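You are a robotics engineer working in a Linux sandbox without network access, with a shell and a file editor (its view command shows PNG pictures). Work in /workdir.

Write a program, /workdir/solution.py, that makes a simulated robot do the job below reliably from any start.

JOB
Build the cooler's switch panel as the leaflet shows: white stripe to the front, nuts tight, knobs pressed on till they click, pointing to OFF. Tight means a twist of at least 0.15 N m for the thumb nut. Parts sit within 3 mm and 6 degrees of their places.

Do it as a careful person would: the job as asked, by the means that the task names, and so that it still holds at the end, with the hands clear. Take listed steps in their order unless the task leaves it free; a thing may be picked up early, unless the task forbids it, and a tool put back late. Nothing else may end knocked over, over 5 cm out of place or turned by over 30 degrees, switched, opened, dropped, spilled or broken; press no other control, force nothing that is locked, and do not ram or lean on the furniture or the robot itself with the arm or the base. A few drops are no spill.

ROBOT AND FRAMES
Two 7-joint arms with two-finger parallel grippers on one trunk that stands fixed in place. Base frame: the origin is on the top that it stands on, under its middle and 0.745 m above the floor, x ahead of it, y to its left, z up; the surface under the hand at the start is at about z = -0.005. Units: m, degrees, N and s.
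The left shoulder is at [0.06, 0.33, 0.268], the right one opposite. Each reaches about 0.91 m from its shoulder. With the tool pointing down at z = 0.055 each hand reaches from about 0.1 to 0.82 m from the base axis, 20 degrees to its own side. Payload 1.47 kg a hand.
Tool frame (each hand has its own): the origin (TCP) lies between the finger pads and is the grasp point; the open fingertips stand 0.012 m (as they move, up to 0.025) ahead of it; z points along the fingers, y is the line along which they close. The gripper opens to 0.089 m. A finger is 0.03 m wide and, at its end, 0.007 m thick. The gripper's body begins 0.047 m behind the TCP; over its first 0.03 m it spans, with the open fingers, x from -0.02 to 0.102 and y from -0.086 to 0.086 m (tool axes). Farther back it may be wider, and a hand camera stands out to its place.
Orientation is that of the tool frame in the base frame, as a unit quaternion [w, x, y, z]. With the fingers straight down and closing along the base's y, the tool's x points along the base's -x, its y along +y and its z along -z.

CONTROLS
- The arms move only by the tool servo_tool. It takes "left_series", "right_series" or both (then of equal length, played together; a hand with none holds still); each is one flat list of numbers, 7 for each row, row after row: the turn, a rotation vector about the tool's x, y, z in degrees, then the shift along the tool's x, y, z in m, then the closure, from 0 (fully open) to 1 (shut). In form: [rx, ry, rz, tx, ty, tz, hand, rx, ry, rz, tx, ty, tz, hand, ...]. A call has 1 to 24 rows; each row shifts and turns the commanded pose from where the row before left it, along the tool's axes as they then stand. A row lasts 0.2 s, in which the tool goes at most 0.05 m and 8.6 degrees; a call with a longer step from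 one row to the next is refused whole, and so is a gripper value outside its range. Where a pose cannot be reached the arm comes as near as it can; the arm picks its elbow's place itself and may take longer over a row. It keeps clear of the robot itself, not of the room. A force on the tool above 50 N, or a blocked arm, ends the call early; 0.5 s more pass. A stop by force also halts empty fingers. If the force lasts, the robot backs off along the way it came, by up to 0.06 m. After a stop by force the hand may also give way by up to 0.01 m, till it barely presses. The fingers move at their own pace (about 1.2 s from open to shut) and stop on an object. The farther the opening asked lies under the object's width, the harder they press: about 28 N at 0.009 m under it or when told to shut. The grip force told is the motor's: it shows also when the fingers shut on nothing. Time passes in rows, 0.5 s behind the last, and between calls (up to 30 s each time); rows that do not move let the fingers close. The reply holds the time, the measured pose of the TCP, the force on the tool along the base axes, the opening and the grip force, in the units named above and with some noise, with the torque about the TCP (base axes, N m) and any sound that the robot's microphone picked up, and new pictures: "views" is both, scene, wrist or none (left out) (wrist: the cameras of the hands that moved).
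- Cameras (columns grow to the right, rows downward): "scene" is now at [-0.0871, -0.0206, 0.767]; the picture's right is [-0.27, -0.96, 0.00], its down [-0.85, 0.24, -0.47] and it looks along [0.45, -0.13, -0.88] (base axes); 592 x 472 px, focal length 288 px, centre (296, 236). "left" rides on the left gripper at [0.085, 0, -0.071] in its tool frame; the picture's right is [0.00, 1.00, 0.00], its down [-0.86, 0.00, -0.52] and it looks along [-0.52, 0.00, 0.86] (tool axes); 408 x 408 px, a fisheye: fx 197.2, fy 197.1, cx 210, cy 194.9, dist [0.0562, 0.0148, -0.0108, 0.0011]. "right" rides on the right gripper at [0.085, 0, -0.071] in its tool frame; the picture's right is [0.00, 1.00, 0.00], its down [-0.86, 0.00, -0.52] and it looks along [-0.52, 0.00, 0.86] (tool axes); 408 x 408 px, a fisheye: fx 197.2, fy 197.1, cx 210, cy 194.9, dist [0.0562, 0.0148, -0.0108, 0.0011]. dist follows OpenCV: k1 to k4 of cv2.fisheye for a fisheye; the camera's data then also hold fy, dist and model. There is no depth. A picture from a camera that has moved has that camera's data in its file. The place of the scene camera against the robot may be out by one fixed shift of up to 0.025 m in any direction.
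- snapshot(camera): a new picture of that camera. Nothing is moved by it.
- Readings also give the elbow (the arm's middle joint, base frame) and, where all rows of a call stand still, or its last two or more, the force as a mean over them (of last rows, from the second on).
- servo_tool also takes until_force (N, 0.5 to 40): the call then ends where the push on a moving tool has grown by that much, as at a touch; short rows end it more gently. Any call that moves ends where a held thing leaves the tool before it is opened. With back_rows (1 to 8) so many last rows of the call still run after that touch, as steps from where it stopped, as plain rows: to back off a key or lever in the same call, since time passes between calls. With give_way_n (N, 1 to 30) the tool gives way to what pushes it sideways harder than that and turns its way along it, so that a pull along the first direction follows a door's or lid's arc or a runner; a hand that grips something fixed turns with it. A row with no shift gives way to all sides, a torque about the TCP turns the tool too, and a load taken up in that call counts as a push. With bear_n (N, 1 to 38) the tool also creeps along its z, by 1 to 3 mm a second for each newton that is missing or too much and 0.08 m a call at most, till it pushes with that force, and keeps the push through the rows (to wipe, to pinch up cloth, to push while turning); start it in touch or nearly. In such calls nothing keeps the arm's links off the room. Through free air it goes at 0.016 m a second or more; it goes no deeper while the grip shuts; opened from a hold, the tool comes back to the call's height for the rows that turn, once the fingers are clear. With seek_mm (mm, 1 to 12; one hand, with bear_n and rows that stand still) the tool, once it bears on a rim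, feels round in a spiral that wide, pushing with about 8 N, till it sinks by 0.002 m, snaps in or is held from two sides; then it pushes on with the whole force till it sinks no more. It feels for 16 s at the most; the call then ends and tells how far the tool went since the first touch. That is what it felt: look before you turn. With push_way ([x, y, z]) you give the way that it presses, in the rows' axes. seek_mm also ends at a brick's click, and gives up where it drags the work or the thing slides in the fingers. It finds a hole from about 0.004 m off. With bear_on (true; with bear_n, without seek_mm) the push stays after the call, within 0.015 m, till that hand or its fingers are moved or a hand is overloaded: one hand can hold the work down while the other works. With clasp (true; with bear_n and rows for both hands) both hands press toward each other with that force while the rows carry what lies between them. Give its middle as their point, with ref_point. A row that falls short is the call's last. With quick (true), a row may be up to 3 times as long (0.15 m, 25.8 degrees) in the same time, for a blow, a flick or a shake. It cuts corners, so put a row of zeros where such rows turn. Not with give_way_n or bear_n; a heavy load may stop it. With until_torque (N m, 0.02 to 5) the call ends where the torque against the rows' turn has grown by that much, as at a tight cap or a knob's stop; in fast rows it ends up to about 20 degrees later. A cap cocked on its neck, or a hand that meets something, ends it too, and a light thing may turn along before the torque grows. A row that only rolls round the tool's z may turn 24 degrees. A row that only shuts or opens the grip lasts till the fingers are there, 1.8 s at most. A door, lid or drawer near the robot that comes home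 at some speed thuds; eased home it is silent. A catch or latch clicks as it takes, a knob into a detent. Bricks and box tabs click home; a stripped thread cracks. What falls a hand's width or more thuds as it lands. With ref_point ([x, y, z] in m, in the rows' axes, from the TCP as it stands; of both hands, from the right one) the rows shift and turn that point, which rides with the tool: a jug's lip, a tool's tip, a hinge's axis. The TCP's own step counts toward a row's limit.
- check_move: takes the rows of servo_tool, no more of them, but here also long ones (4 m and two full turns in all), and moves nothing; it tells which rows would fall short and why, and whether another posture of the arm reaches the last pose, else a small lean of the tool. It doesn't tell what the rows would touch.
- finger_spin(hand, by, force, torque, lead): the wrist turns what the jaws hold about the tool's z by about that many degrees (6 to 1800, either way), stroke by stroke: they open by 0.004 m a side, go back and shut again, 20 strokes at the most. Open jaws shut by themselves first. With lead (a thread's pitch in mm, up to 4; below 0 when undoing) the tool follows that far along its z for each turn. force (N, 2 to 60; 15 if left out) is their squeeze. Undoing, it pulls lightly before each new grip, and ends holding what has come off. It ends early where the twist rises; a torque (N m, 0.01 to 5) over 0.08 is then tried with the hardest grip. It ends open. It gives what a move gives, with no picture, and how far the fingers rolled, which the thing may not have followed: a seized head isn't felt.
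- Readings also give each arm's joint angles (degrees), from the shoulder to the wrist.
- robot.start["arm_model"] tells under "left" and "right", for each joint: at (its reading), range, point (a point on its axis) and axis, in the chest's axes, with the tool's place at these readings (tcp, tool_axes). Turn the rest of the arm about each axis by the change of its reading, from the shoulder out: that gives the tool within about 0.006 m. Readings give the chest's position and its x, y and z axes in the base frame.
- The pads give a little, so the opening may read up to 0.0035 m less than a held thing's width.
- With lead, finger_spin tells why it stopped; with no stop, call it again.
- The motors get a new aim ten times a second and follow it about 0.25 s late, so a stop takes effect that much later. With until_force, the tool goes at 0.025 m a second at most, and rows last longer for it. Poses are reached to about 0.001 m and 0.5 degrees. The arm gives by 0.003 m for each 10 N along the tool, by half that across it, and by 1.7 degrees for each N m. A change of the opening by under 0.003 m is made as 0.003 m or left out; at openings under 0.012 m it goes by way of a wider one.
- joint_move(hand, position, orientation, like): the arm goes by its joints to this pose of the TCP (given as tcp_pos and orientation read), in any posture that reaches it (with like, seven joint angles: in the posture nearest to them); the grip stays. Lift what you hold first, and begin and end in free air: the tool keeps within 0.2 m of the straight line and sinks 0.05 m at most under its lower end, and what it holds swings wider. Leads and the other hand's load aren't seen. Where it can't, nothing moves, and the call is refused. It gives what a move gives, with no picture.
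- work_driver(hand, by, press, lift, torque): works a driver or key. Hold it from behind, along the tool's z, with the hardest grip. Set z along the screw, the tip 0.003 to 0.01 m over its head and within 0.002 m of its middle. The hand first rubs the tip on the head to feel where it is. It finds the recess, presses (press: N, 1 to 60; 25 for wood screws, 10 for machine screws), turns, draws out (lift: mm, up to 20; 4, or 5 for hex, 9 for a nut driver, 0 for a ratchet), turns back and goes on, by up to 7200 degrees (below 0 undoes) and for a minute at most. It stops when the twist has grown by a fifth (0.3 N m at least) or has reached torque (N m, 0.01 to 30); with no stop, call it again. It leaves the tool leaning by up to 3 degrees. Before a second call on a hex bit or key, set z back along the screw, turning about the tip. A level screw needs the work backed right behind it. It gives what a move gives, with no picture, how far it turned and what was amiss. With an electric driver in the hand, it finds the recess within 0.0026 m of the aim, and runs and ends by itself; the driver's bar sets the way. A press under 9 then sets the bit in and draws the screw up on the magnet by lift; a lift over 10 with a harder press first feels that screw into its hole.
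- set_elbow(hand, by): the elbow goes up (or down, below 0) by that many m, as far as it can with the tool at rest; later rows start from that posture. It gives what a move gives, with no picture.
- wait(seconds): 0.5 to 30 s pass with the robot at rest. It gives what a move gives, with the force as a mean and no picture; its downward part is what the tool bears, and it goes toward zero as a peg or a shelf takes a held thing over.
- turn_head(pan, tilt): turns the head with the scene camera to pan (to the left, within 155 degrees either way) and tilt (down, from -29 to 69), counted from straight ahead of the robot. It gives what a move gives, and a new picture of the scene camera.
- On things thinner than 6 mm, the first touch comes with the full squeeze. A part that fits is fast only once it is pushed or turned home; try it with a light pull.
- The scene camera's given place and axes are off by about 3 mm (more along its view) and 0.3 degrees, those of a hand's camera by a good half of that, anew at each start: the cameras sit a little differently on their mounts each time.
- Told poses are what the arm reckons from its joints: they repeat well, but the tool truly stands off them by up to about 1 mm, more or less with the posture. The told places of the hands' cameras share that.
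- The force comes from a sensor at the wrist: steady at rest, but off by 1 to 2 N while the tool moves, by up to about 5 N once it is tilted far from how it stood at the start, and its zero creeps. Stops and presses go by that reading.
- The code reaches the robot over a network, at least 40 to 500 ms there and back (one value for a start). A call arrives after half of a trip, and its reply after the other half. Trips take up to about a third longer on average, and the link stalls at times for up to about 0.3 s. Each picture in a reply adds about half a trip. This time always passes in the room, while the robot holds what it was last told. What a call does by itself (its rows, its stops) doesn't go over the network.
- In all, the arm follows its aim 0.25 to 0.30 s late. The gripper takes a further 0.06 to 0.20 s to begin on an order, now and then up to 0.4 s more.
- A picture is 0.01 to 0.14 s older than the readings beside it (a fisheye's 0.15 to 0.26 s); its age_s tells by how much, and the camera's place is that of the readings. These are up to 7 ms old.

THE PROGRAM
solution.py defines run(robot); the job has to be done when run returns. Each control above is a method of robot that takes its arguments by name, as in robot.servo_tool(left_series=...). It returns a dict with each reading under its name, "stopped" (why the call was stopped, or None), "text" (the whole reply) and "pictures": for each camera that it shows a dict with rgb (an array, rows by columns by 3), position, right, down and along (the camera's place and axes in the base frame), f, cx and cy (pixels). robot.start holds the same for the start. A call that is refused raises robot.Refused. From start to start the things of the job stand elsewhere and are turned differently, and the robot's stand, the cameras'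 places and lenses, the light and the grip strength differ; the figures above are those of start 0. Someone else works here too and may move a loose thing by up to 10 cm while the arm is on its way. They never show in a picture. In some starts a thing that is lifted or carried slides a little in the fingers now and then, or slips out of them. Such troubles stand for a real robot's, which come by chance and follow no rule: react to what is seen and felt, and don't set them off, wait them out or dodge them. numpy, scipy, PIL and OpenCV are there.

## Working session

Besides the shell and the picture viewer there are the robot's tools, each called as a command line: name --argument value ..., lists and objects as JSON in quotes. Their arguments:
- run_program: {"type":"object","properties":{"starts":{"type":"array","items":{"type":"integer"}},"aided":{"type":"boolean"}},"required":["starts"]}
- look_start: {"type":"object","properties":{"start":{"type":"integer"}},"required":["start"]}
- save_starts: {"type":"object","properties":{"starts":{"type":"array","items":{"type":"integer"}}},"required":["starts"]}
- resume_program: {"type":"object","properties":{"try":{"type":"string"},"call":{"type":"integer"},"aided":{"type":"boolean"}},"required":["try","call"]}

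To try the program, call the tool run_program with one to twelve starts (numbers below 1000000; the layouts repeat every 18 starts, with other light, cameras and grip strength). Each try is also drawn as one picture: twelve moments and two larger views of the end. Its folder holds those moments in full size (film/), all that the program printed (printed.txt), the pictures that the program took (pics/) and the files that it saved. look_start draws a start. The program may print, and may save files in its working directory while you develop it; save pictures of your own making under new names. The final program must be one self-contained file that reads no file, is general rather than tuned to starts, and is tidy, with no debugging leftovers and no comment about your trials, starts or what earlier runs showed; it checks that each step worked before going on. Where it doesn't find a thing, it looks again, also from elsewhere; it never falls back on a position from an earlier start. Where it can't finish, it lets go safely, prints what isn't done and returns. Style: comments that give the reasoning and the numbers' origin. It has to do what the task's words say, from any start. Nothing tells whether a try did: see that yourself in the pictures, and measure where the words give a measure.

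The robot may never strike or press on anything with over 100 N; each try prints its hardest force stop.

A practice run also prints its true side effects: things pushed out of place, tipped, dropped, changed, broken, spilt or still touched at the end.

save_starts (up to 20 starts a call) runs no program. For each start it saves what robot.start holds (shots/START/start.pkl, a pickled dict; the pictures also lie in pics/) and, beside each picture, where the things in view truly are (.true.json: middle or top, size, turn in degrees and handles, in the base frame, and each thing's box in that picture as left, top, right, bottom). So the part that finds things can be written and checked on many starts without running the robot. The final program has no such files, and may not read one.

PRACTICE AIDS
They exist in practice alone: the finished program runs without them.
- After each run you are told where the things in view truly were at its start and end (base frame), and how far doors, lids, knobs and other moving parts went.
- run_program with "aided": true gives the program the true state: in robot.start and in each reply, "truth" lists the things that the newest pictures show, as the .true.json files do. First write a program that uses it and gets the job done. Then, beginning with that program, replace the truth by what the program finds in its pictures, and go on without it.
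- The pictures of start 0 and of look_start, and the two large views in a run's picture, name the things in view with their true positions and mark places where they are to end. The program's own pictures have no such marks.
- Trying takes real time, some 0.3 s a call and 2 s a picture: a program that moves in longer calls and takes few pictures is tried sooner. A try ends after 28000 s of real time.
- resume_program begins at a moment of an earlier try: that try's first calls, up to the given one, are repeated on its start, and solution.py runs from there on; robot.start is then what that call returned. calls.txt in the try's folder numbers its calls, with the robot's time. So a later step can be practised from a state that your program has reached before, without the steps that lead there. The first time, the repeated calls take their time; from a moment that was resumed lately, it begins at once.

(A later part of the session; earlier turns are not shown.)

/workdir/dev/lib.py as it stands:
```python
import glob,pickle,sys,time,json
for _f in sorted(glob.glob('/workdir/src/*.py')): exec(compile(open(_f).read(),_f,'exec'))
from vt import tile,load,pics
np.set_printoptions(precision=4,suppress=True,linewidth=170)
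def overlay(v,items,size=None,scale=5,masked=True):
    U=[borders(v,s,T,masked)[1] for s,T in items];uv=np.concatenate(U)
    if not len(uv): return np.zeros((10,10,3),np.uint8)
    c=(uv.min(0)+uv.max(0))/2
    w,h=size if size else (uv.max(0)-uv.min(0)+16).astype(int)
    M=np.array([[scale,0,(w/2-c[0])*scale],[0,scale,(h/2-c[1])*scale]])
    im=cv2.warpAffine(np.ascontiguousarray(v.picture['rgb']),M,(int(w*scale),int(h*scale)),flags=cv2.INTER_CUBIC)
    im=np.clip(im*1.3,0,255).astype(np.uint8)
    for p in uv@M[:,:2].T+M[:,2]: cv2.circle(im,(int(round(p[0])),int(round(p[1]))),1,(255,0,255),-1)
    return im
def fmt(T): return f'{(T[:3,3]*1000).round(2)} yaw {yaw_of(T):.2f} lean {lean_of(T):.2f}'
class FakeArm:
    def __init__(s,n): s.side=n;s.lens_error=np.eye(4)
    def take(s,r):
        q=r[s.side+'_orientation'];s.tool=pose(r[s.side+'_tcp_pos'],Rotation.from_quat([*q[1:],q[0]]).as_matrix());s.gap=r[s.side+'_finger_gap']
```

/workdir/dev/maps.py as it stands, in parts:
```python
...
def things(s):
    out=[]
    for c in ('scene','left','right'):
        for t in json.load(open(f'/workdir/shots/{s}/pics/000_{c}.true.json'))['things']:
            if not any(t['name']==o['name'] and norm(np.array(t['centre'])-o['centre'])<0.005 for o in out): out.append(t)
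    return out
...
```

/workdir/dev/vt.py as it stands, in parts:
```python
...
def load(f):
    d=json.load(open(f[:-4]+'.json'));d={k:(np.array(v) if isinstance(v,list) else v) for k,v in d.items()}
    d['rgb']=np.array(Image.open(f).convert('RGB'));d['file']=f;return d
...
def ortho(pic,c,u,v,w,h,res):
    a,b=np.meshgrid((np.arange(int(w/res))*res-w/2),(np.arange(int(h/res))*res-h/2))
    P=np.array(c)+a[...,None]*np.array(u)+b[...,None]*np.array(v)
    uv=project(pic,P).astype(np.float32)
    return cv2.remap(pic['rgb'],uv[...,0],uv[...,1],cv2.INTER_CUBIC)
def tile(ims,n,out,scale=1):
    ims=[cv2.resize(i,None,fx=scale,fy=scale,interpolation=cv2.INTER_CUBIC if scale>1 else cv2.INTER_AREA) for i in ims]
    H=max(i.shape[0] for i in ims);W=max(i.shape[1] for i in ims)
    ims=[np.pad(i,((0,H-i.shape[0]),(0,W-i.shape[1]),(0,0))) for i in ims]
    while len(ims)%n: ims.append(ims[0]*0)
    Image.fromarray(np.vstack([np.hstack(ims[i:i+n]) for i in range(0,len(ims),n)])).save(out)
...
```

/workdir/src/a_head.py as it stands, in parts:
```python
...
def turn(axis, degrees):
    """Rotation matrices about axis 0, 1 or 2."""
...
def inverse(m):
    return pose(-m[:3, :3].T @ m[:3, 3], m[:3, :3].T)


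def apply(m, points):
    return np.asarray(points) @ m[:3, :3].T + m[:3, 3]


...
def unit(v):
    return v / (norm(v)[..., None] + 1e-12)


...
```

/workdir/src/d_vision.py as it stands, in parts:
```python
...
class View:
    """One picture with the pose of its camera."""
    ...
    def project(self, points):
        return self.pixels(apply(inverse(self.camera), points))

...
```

View /tmp/a.png

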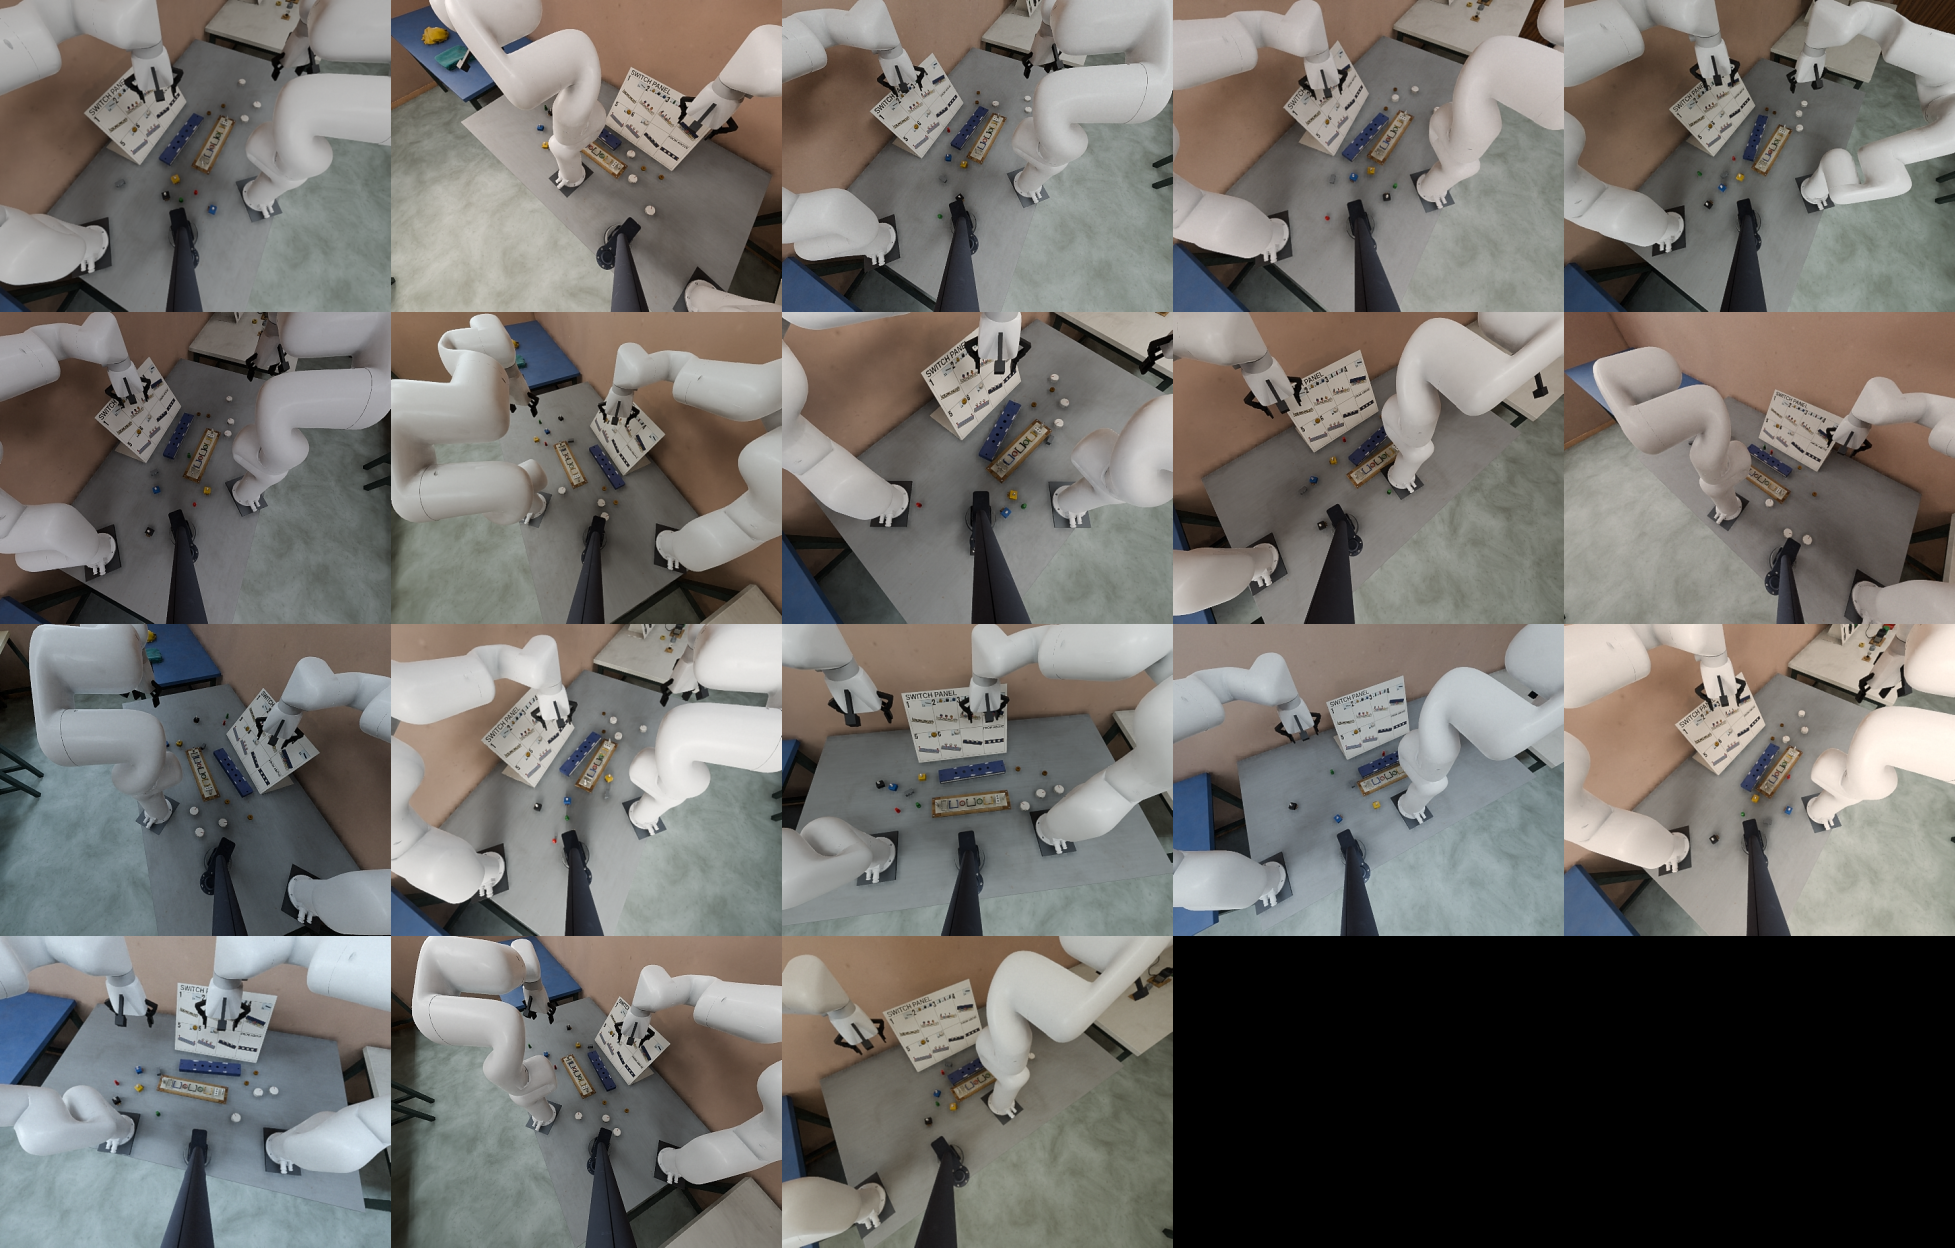

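View /tmp/b.png

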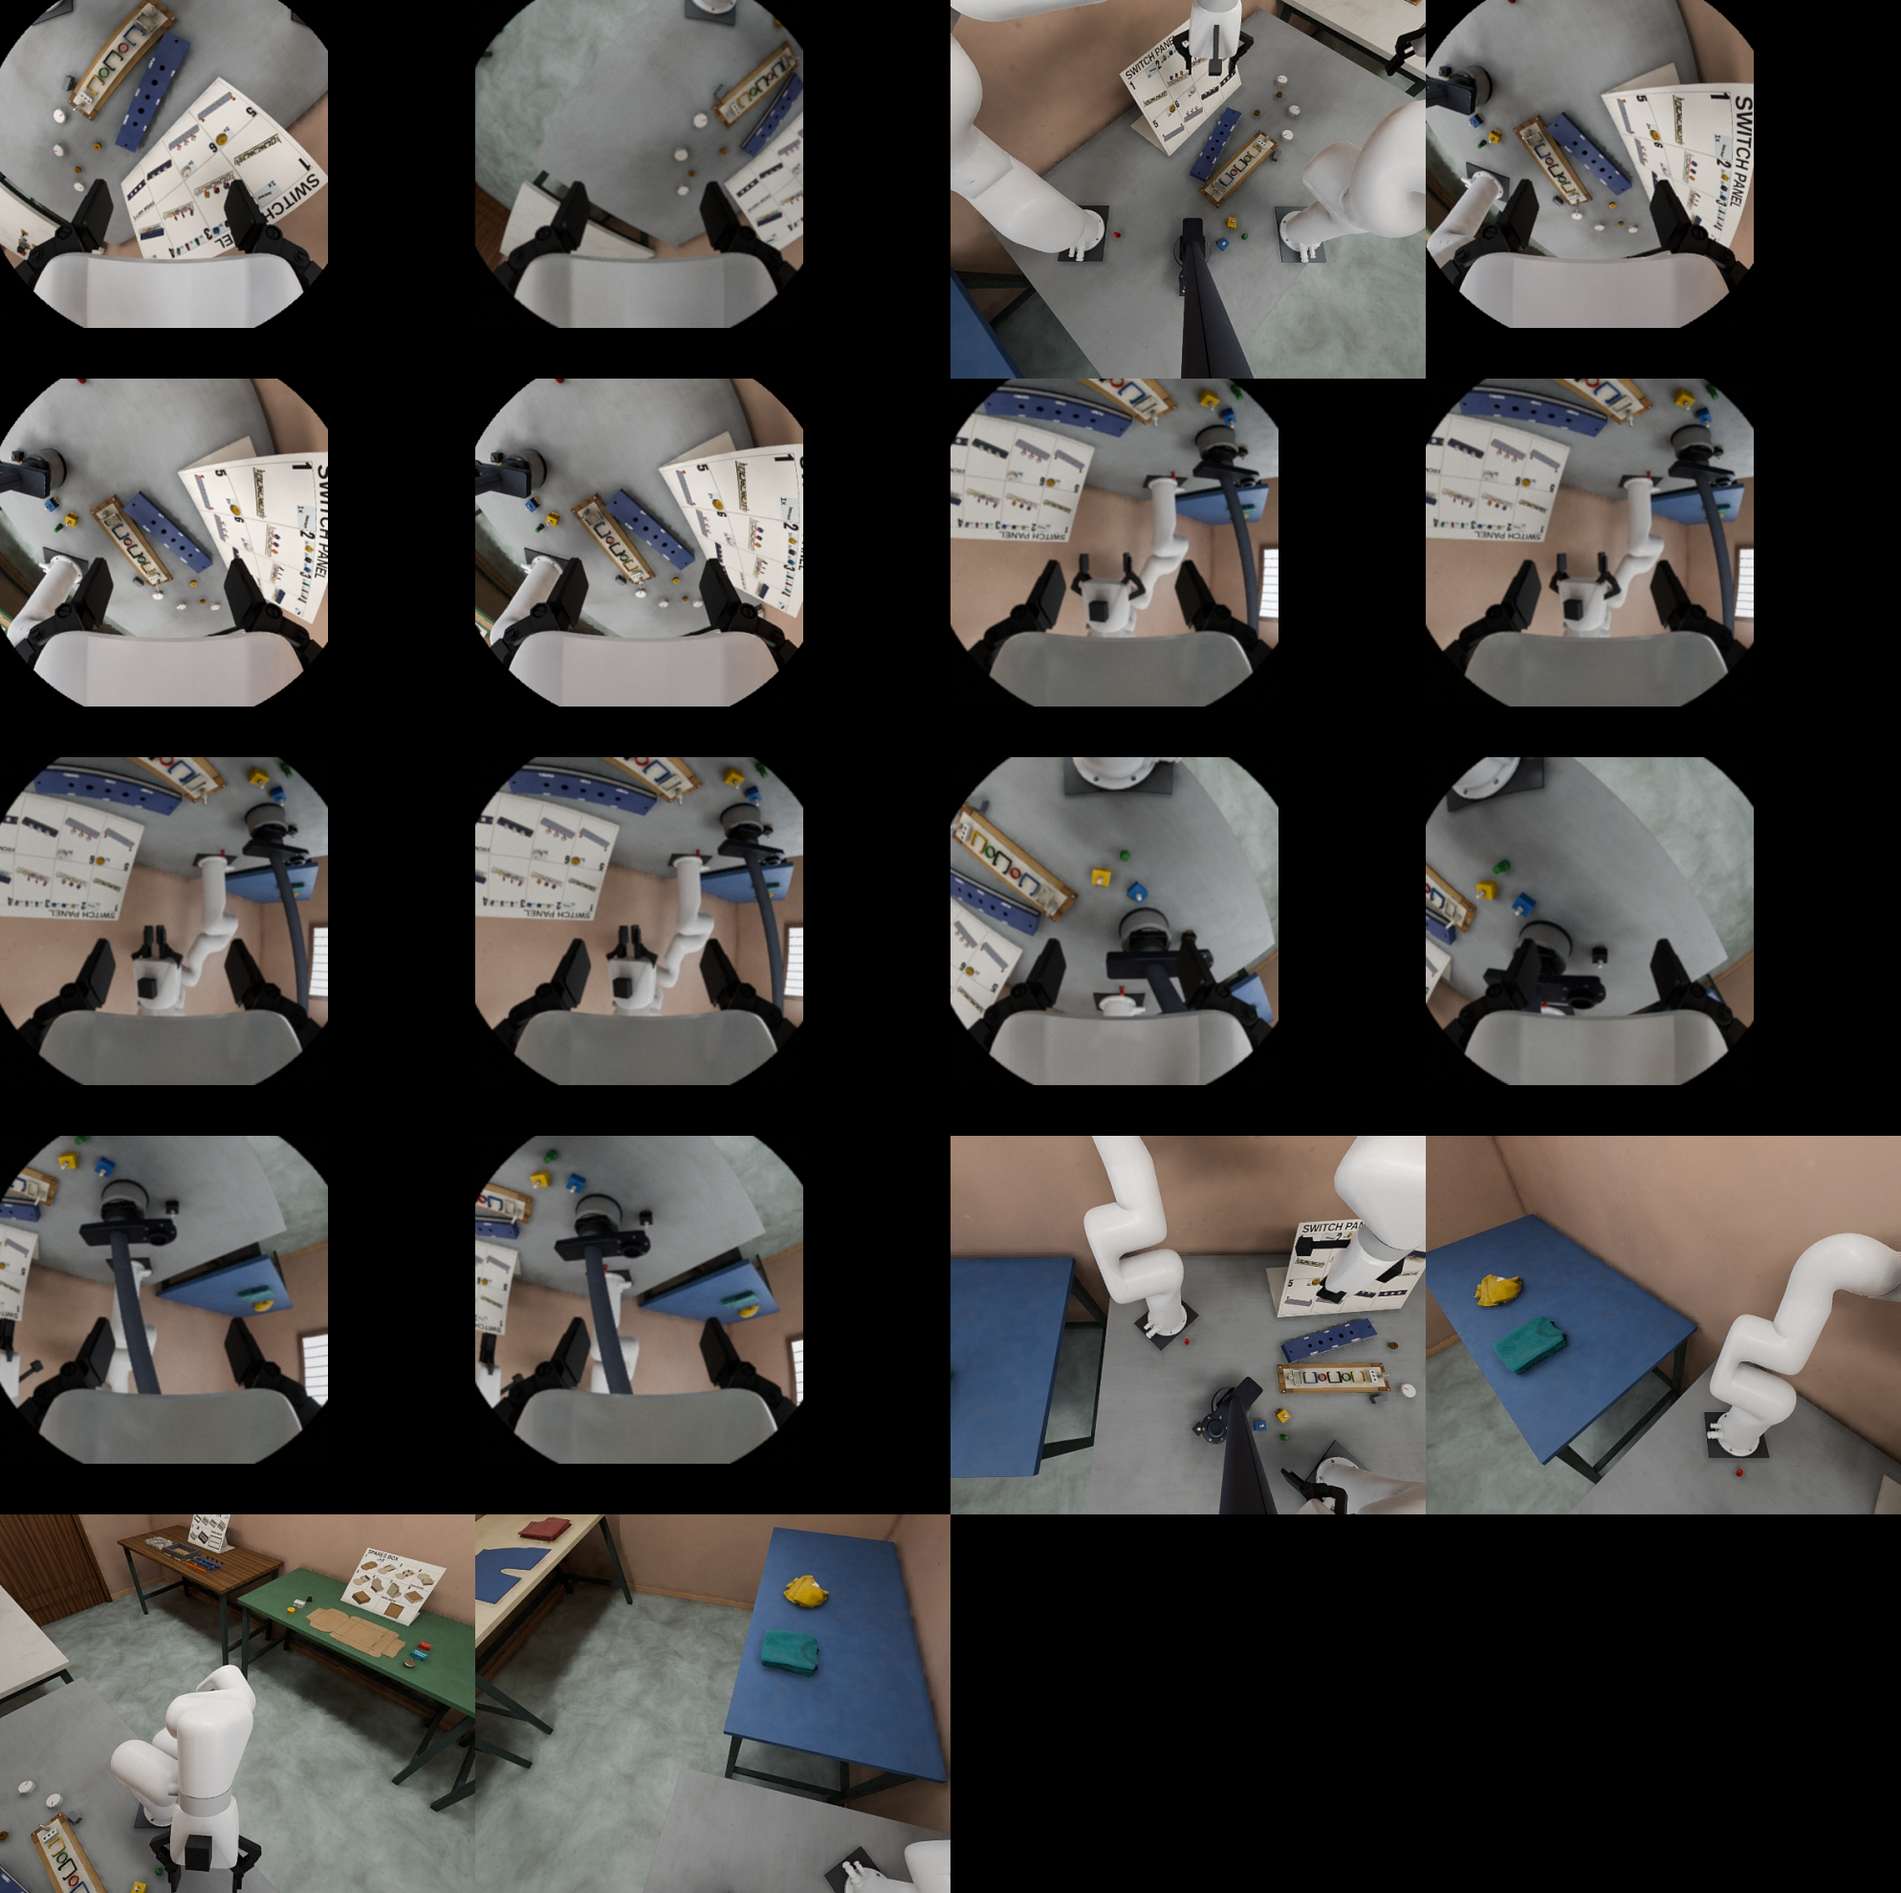

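```bash
cd /workdir/dev; tail -4 ../runs/004*/printed.txt | cut -c1-1200; python - <<'E'
from maps import *
from vt import ortho
ims=[]
for s in range(18):
    p=load(f'/workdir/shots/{s}/pics/000_scene.png');T=things(s);L=[t for t in T if 'leaf' in t['name']][0]
    by=round(L['yaw']/45)*45;R=turn(2,by);c=np.array([*L['centre'][:2],L['foot_top_z'][0]])
    im=ortho(p,c-R[:,1]*0.2,R[:,0],-R[:,1],1.9,1.1,0.004).copy()
    f=im.astype(float);wall=(f[...,0]-f[...,2]>15+np.median((f[...,0]-f[...,2])[100:200,100:400]))
    C=[t for t in T if 'chassis' in t['name']]
    print(s,by,L['yaw']-by,[(t['yaw']-by,((t['centre']-c)@R).round(3)) for t in C],[((np.array([.06,y,0])-c)@R).round(3)[:2] for y in (.33,-.33)])
    for d in (0.1,0.15,0.2,0.25): y=int((0.55-0.2-d)/0.004);im[y,::6]=(255,0,255)
    ims.append(im)
tile(ims,4,'/tmp/a.png')
E
```

```text
0 {'stopped': None, 'text': 'right hand would fall short: row 1, 2, 3, 4, 5, 6, 7, 8, 9, 10, 11, 12 (row 1: joint 2, 7 at its end (1 is at the shoulder); short by 0.022 m and 7.0 degrees; no clear posture reaches the last pose from here; it does with the tool turned by [-11.0, 11.0, 0.0] degrees about the base axes)', 'right hand would fall short': 'row 1, 2, 3, 4, 5, 6, 7, 8, 9, 10, 11, 12 (row 1: joint 2, 7 at its end (1 is at the shoulder); short by 0.022 m and 7.0 degrees; no clear posture reaches the last pose from here; it does with the tool turned by [-11.0, 11.0, 0.0] degrees about the base axes)', 'pictures': {}}
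-45 {'stopped': None, 'text': 'right hand would fall short: row 1, 2, 3, 4, 5, 6, 7, 8, 9, 10, 11, 12, 13, 14, 15, 16, 17 (row 1: joint 2, 7 at its end (1 is at the shoulder); short by 0.017 m and 7.0 degrees; another posture of the arm reaches the last pose)', 'right hand would fall short': 'row 1, 2, 3, 4, 5, 6, 7, 8, 9, 10, 11, 12, 13, 14, 15, 16, 17 (row 1: joint 2, 7 at its end (1 is at the shoulder); short by 0.017 m and 7.0 degrees; another posture of the arm reaches the last pose)', 'pictures': {}}
45 {'stopped': None, 'text': 'right hand would fall short: row 1, 2, 3, 4, 5, 6, 7 (row 1: joint 2, 7 at its end (1 is at the shoulder); short by 0.031 m and 6.0 degrees; no clear posture reaches the last pose from here; it does with the tool turned by [-11.0, -11.0, 0.0] degrees about the base axes)', 'right hand would fall short': 'row 1, 2, 3, 4, 5, 6, 7 (row 1: joint 2, 7 at its end (1 is at the shoulder); short by 0.031 m and 6.0 degrees; no clear posture reaches the last pose from here; it does with the tool turned by [-11.0, -11.0, 0.0] degrees about the base axes)', 'pictures': {}}
90 {'stopped': None, 'text': "right hand would fall short: row 6, 7 (row 6: the arm would meet the robot's body; short by 0.027 m and 3.0 degrees; no clear posture reaches the last pose from here; it does with the tool turned by [0.0, -30.0, 0.0] degrees about the base axes)", 'right hand would fall short': "row 6, 7 (row 6: the arm would meet the robot's body; short by 0.027 m and 3.0 degrees; no clear posture reaches the last pose from here; it does with the tool turned by [0.0, -30.0, 0.0] degrees about the base axes)", 'pictures': {}}
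0 -45 1.0 [(2.0, array([ 0.06 , -0.336,  0.031]))] [array([-0.55 , -0.137]), array([-0.083, -0.604])]
1 -90 2.0 [(4.0, array([-0.109, -0.271,  0.031]))] [array([-0.109, -0.435]), array([ 0.551, -0.435])]
2 -45 -3.0 [(-2.0, array([ 0.043, -0.333,  0.031]))] [array([-0.593, -0.136]), array([-0.126, -0.602])]
3 -45 6.0 [(-4.0, array([ 0.028, -0.303,  0.031]))] [array([-0.597, -0.096]), array([-0.13 , -0.563])]
4 -45 0.0 [(1.0, array([-0.005, -0.339,  0.03 ]))] [array([-0.578, -0.149]), array([-0.111, -0.616])]
5 -45 1.0 [(1.0, array([-0.04 , -0.342,  0.031]))] [array([-0.624, -0.138]), array([-0.158, -0.605])]
6 -135 -4.0 [(-4.0, array([-0.023, -0.332,  0.031]))] [array([ 0.121, -0.6  ]), array([ 0.588, -0.134])]
7 -45 5.0 [(1.0, array([-0.059, -0.31 ,  0.03 ]))] [array([-0.564, -0.118]), array([-0.097, -0.585])]
8 -90 7.0 [] [array([-0.565, -0.451]), array([ 0.095, -0.451])]
9 -90 -6.0 [(-6.0, array([-0.033, -0.332,  0.031]))] [array([-0.085, -0.546]), array([ 0.575, -0.546])]
10 -135 2.0 [(2.0, array([ 0.011, -0.327,  0.03 ]))] [array([ 0.161, -0.578]), array([ 0.628, -0.112])]
11 -45 1.0 [(-2.0, array([ 0.048, -0.314,  0.03 ]))] [array([-0.578, -0.136]), array([-0.112, -0.602])]
12 -90 0.0 [(-2.0, array([ 0.006, -0.333,  0.03 ]))] [array([-0.357, -0.487]), array([ 0.303, -0.487])]
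13 -90 2.0 [(-1.0, array([-0.059, -0.298,  0.03 ]))] [array([-0.704, -0.485]), array([-0.044, -0.485])]
14 -45 -5.0 [(-4.0, array([-0.028, -0.336,  0.03 ]))] [array([-0.589, -0.125]), array([-0.122, -0.592])]
15 -90 -5.0 [(-6.0, array([-0.099, -0.296,  0.031]))] [array([-0.375, -0.525]), array([ 0.285, -0.525])]
16 -135 3.0 [(3.0, array([ 0.016, -0.334,  0.031]))] [array([ 0.179, -0.593]), array([ 0.646, -0.127])]
17 -90 -4.0 [] [array([-0.642, -0.474]), array([ 0.018, -0.474])]
```

View /tmp/a.png

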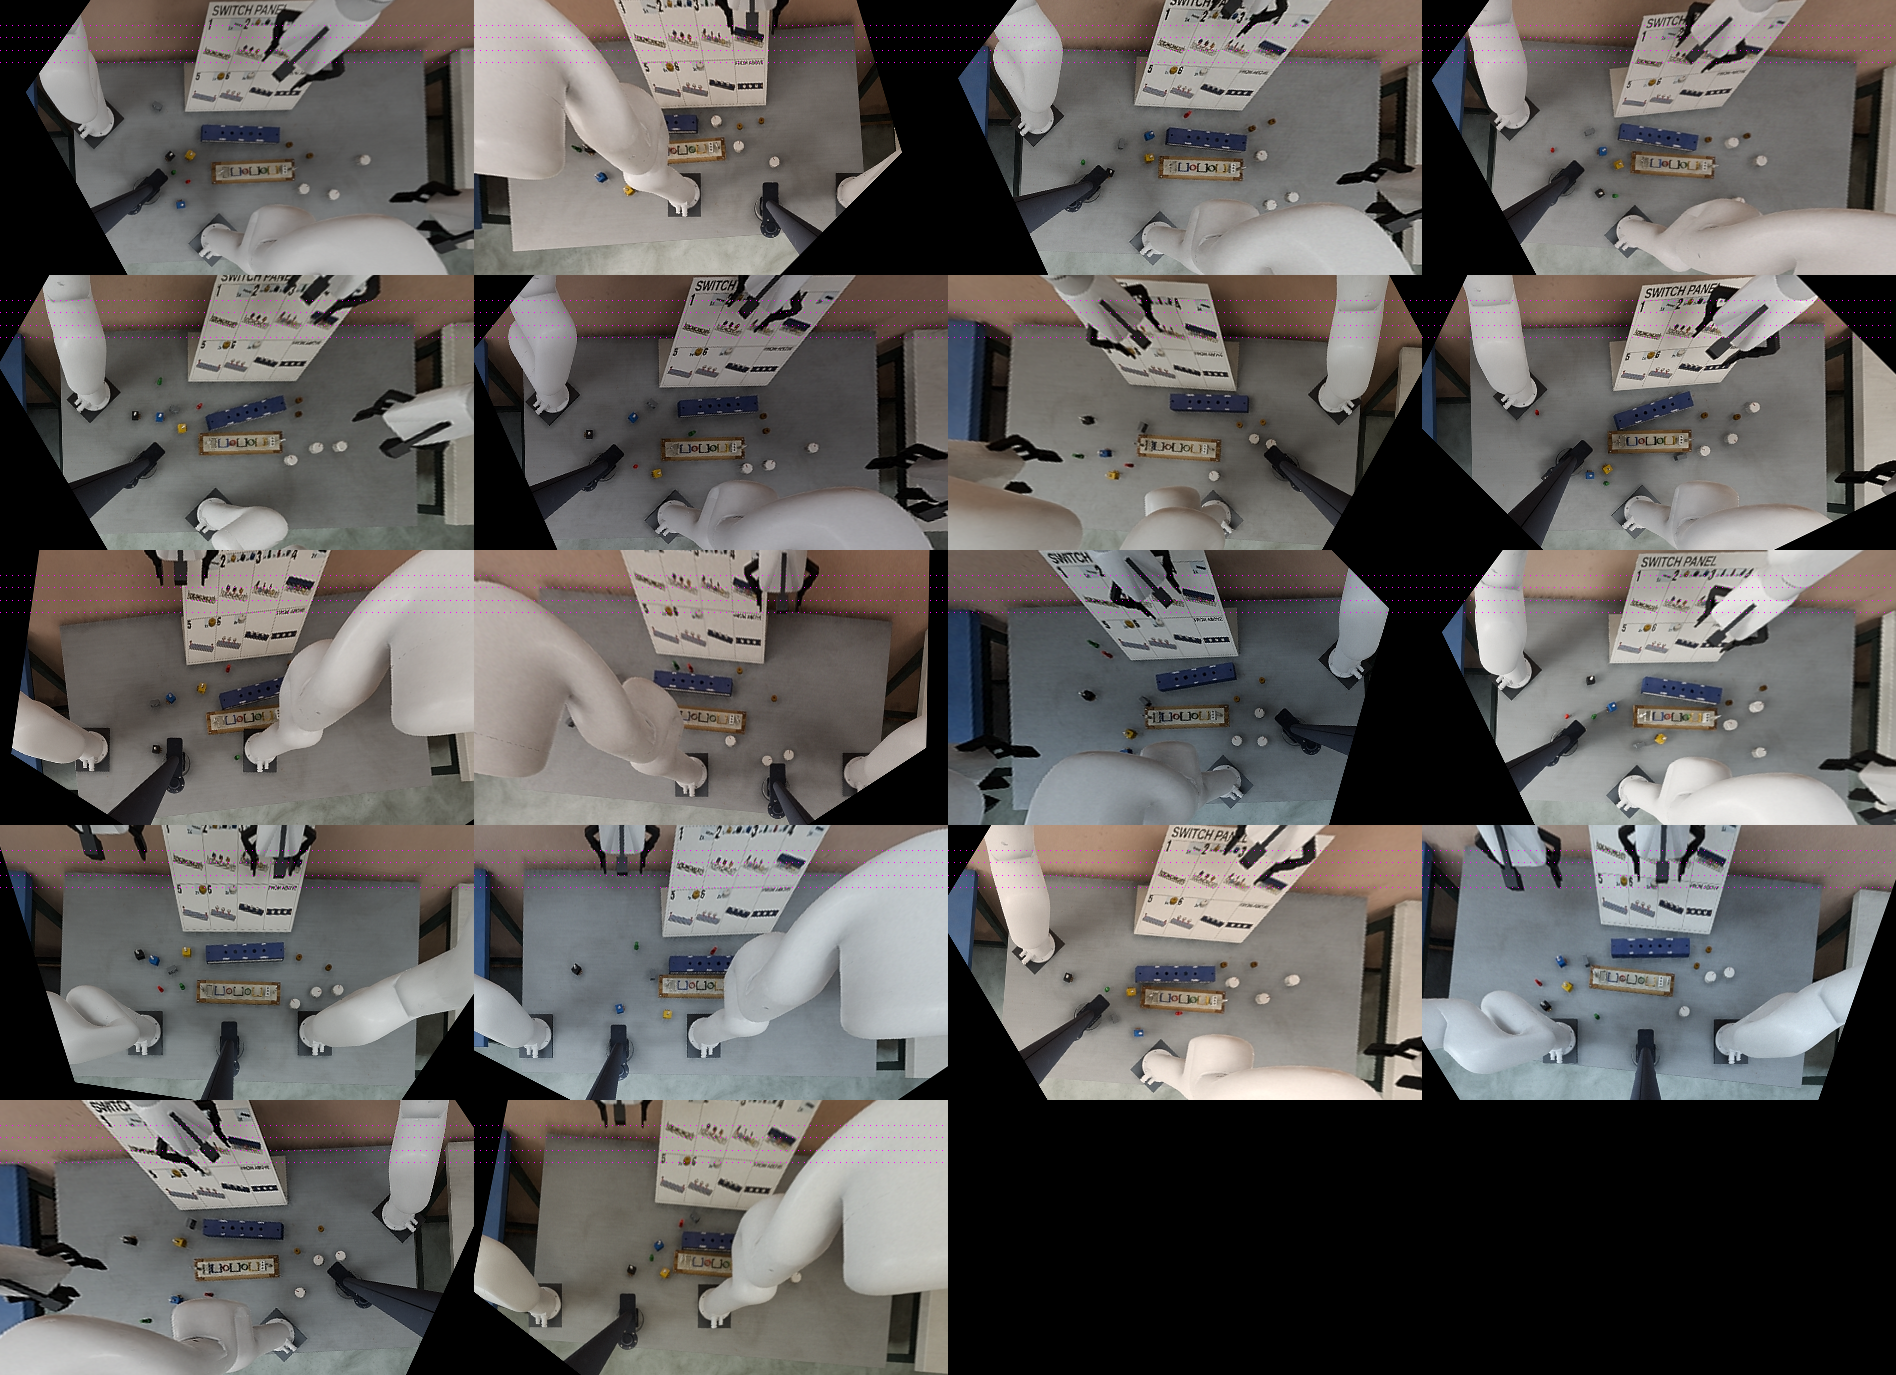

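```bash
cd /workdir; cat > src/e_body.py <<'E'
# ----------------------------------------------------------------------------
# The robot's body: kinematics and a coat of balls for clearance
# ----------------------------------------------------------------------------

# Steps from joint to joint with all joints at zero, worked out from arm_model.
# The left arm is the same arm, but counts its roll joints the other way.
SHOULDER = {'left': np.array([0.06, 0.33, 0.268]), 'right': np.array([0.06, -0.33, 0.268])}
SENSE = {'left': np.array([-1, 1, -1, 1, -1, 1, -1]), 'right': np.ones(7)}
STEPS = np.array([[0, 0, 0], [0, 0, 0], [0, 0, 293], [52.5, 0, 0], [-77.5, 0, 342.5], [0, 0, 0], [-76, 0, 97]]) * MM
TOOL_LENGTH = 0.1498
RANGES = np.array([[-175, 175], [-116, 118], [-175, 175], [-3, 181], [-175, 175], [-95, 178], [-175, 175]])

# Link (7 is the tool), centre and radius in mm, laid over pictures of the arms.
BALLS = np.array([
    (0, 0, 0, -240, 62), (0, 0, 0, -180, 52), (0, 0, 0, -120, 52), (0, 0, 0, -60, 52), (0, 0, 0, 0, 55), (0, 0, 50, 0, 55),
    (1, 0, 100, 0, 52), (1, 0, 105, 60, 45), (1, 0, 90, 120, 50), (1, 0, 40, 135, 52), (1, 0, 0, 160, 52),
    (2, 0, 0, -80, 48), (2, 20, 0, -40, 50), (2, 52, 0, 0, 50), (2, 52, -40, 0, 50),
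    (3, 0, -80, 0, 46), (3, -40, -85, 50, 42), (3, -70, -70, 100, 45), (3, -77, -20, 125, 48),
    (4, 0, 0, -170, 46), (4, 0, 0, -120, 46), (4, 0, 25, -70, 45), (4, 0, 45, 0, 45),
    (5, 0, 0, 0, 45), (5, -76, 0, 0, 45), (5, -76, 0, 50, 42),
    (7, 0, 0, -145, 42), (7, 0, 0, -105, 42),
])


def link_frames(side, joints):
    """Origins (..., 8, 3) and axes (..., 8, 3, 3) of the seven links and the tool."""
    joints = np.asarray(joints) * SENSE[side]
    origin, axes, origins, frames = SHOULDER[side], np.eye(3), [], []
    for i in range(7):
        origin = origin + axes @ STEPS[i]
        axes = axes @ turn(2 - i % 2, joints[..., i])
        origins.append(np.broadcast_to(origin, axes.shape[:-1]))
        frames.append(axes)
    origins.append(origin + axes[..., 2] * TOOL_LENGTH)
    frames.append(axes * [-1, -1, 1])
    return np.stack(origins, -2), np.stack(frames, -3)


def ball_centres(side, joints, balls=BALLS):
    origins, frames = link_frames(side, joints)
    link = balls[:, 0].astype(int)
    return origins[..., link, :] + np.einsum('...nij,nj->...ni', frames[..., link, :, :], balls[:, 1:4] * MM)


E
cd dev; cat > ov.py <<'E'
from lib import *
def draw(p,r,sc=1.6,B=None):
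    v=View(p);im=cv2.resize(np.ascontiguousarray(p['rgb']),None,fx=sc,fy=sc)
    cols=[(255,0,0),(0,255,0),(0,0,255),(255,255,0),(255,0,255),(0,255,255),(0,0,0),(255,128,0)]
    for side in ('left','right'):
        C=ball_centres(side,r[side+'_joint angles'])
        for c,b in zip(C,BALLS):
            d=unit(c-v.eye);u=unit(np.cross(d,[.1,.2,1]));w=np.cross(d,u);a=np.linspace(0,6.283,30)[:,None]
            P=c+b[4]*MM*(u*np.cos(a)+w*np.sin(a))
            if (apply(inverse(v.camera),P)[:,2]<0.02).any():continue
            cv2.polylines(im,[(v.project(P)*sc).astype(np.int32)],True,cols[b[0]],1)
    return im
if __name__=='__main__':
    ims=[]
    for s in (0,4,6,9,10,11):
        r=pickle.load(open(f'/workdir/shots/{s}/start.pkl','rb'));ims.append(draw(r['pictures']['scene'],r))
    tile(ims,2,'/tmp/a.png')
E
python ov.py
```

```text
(no output)
```

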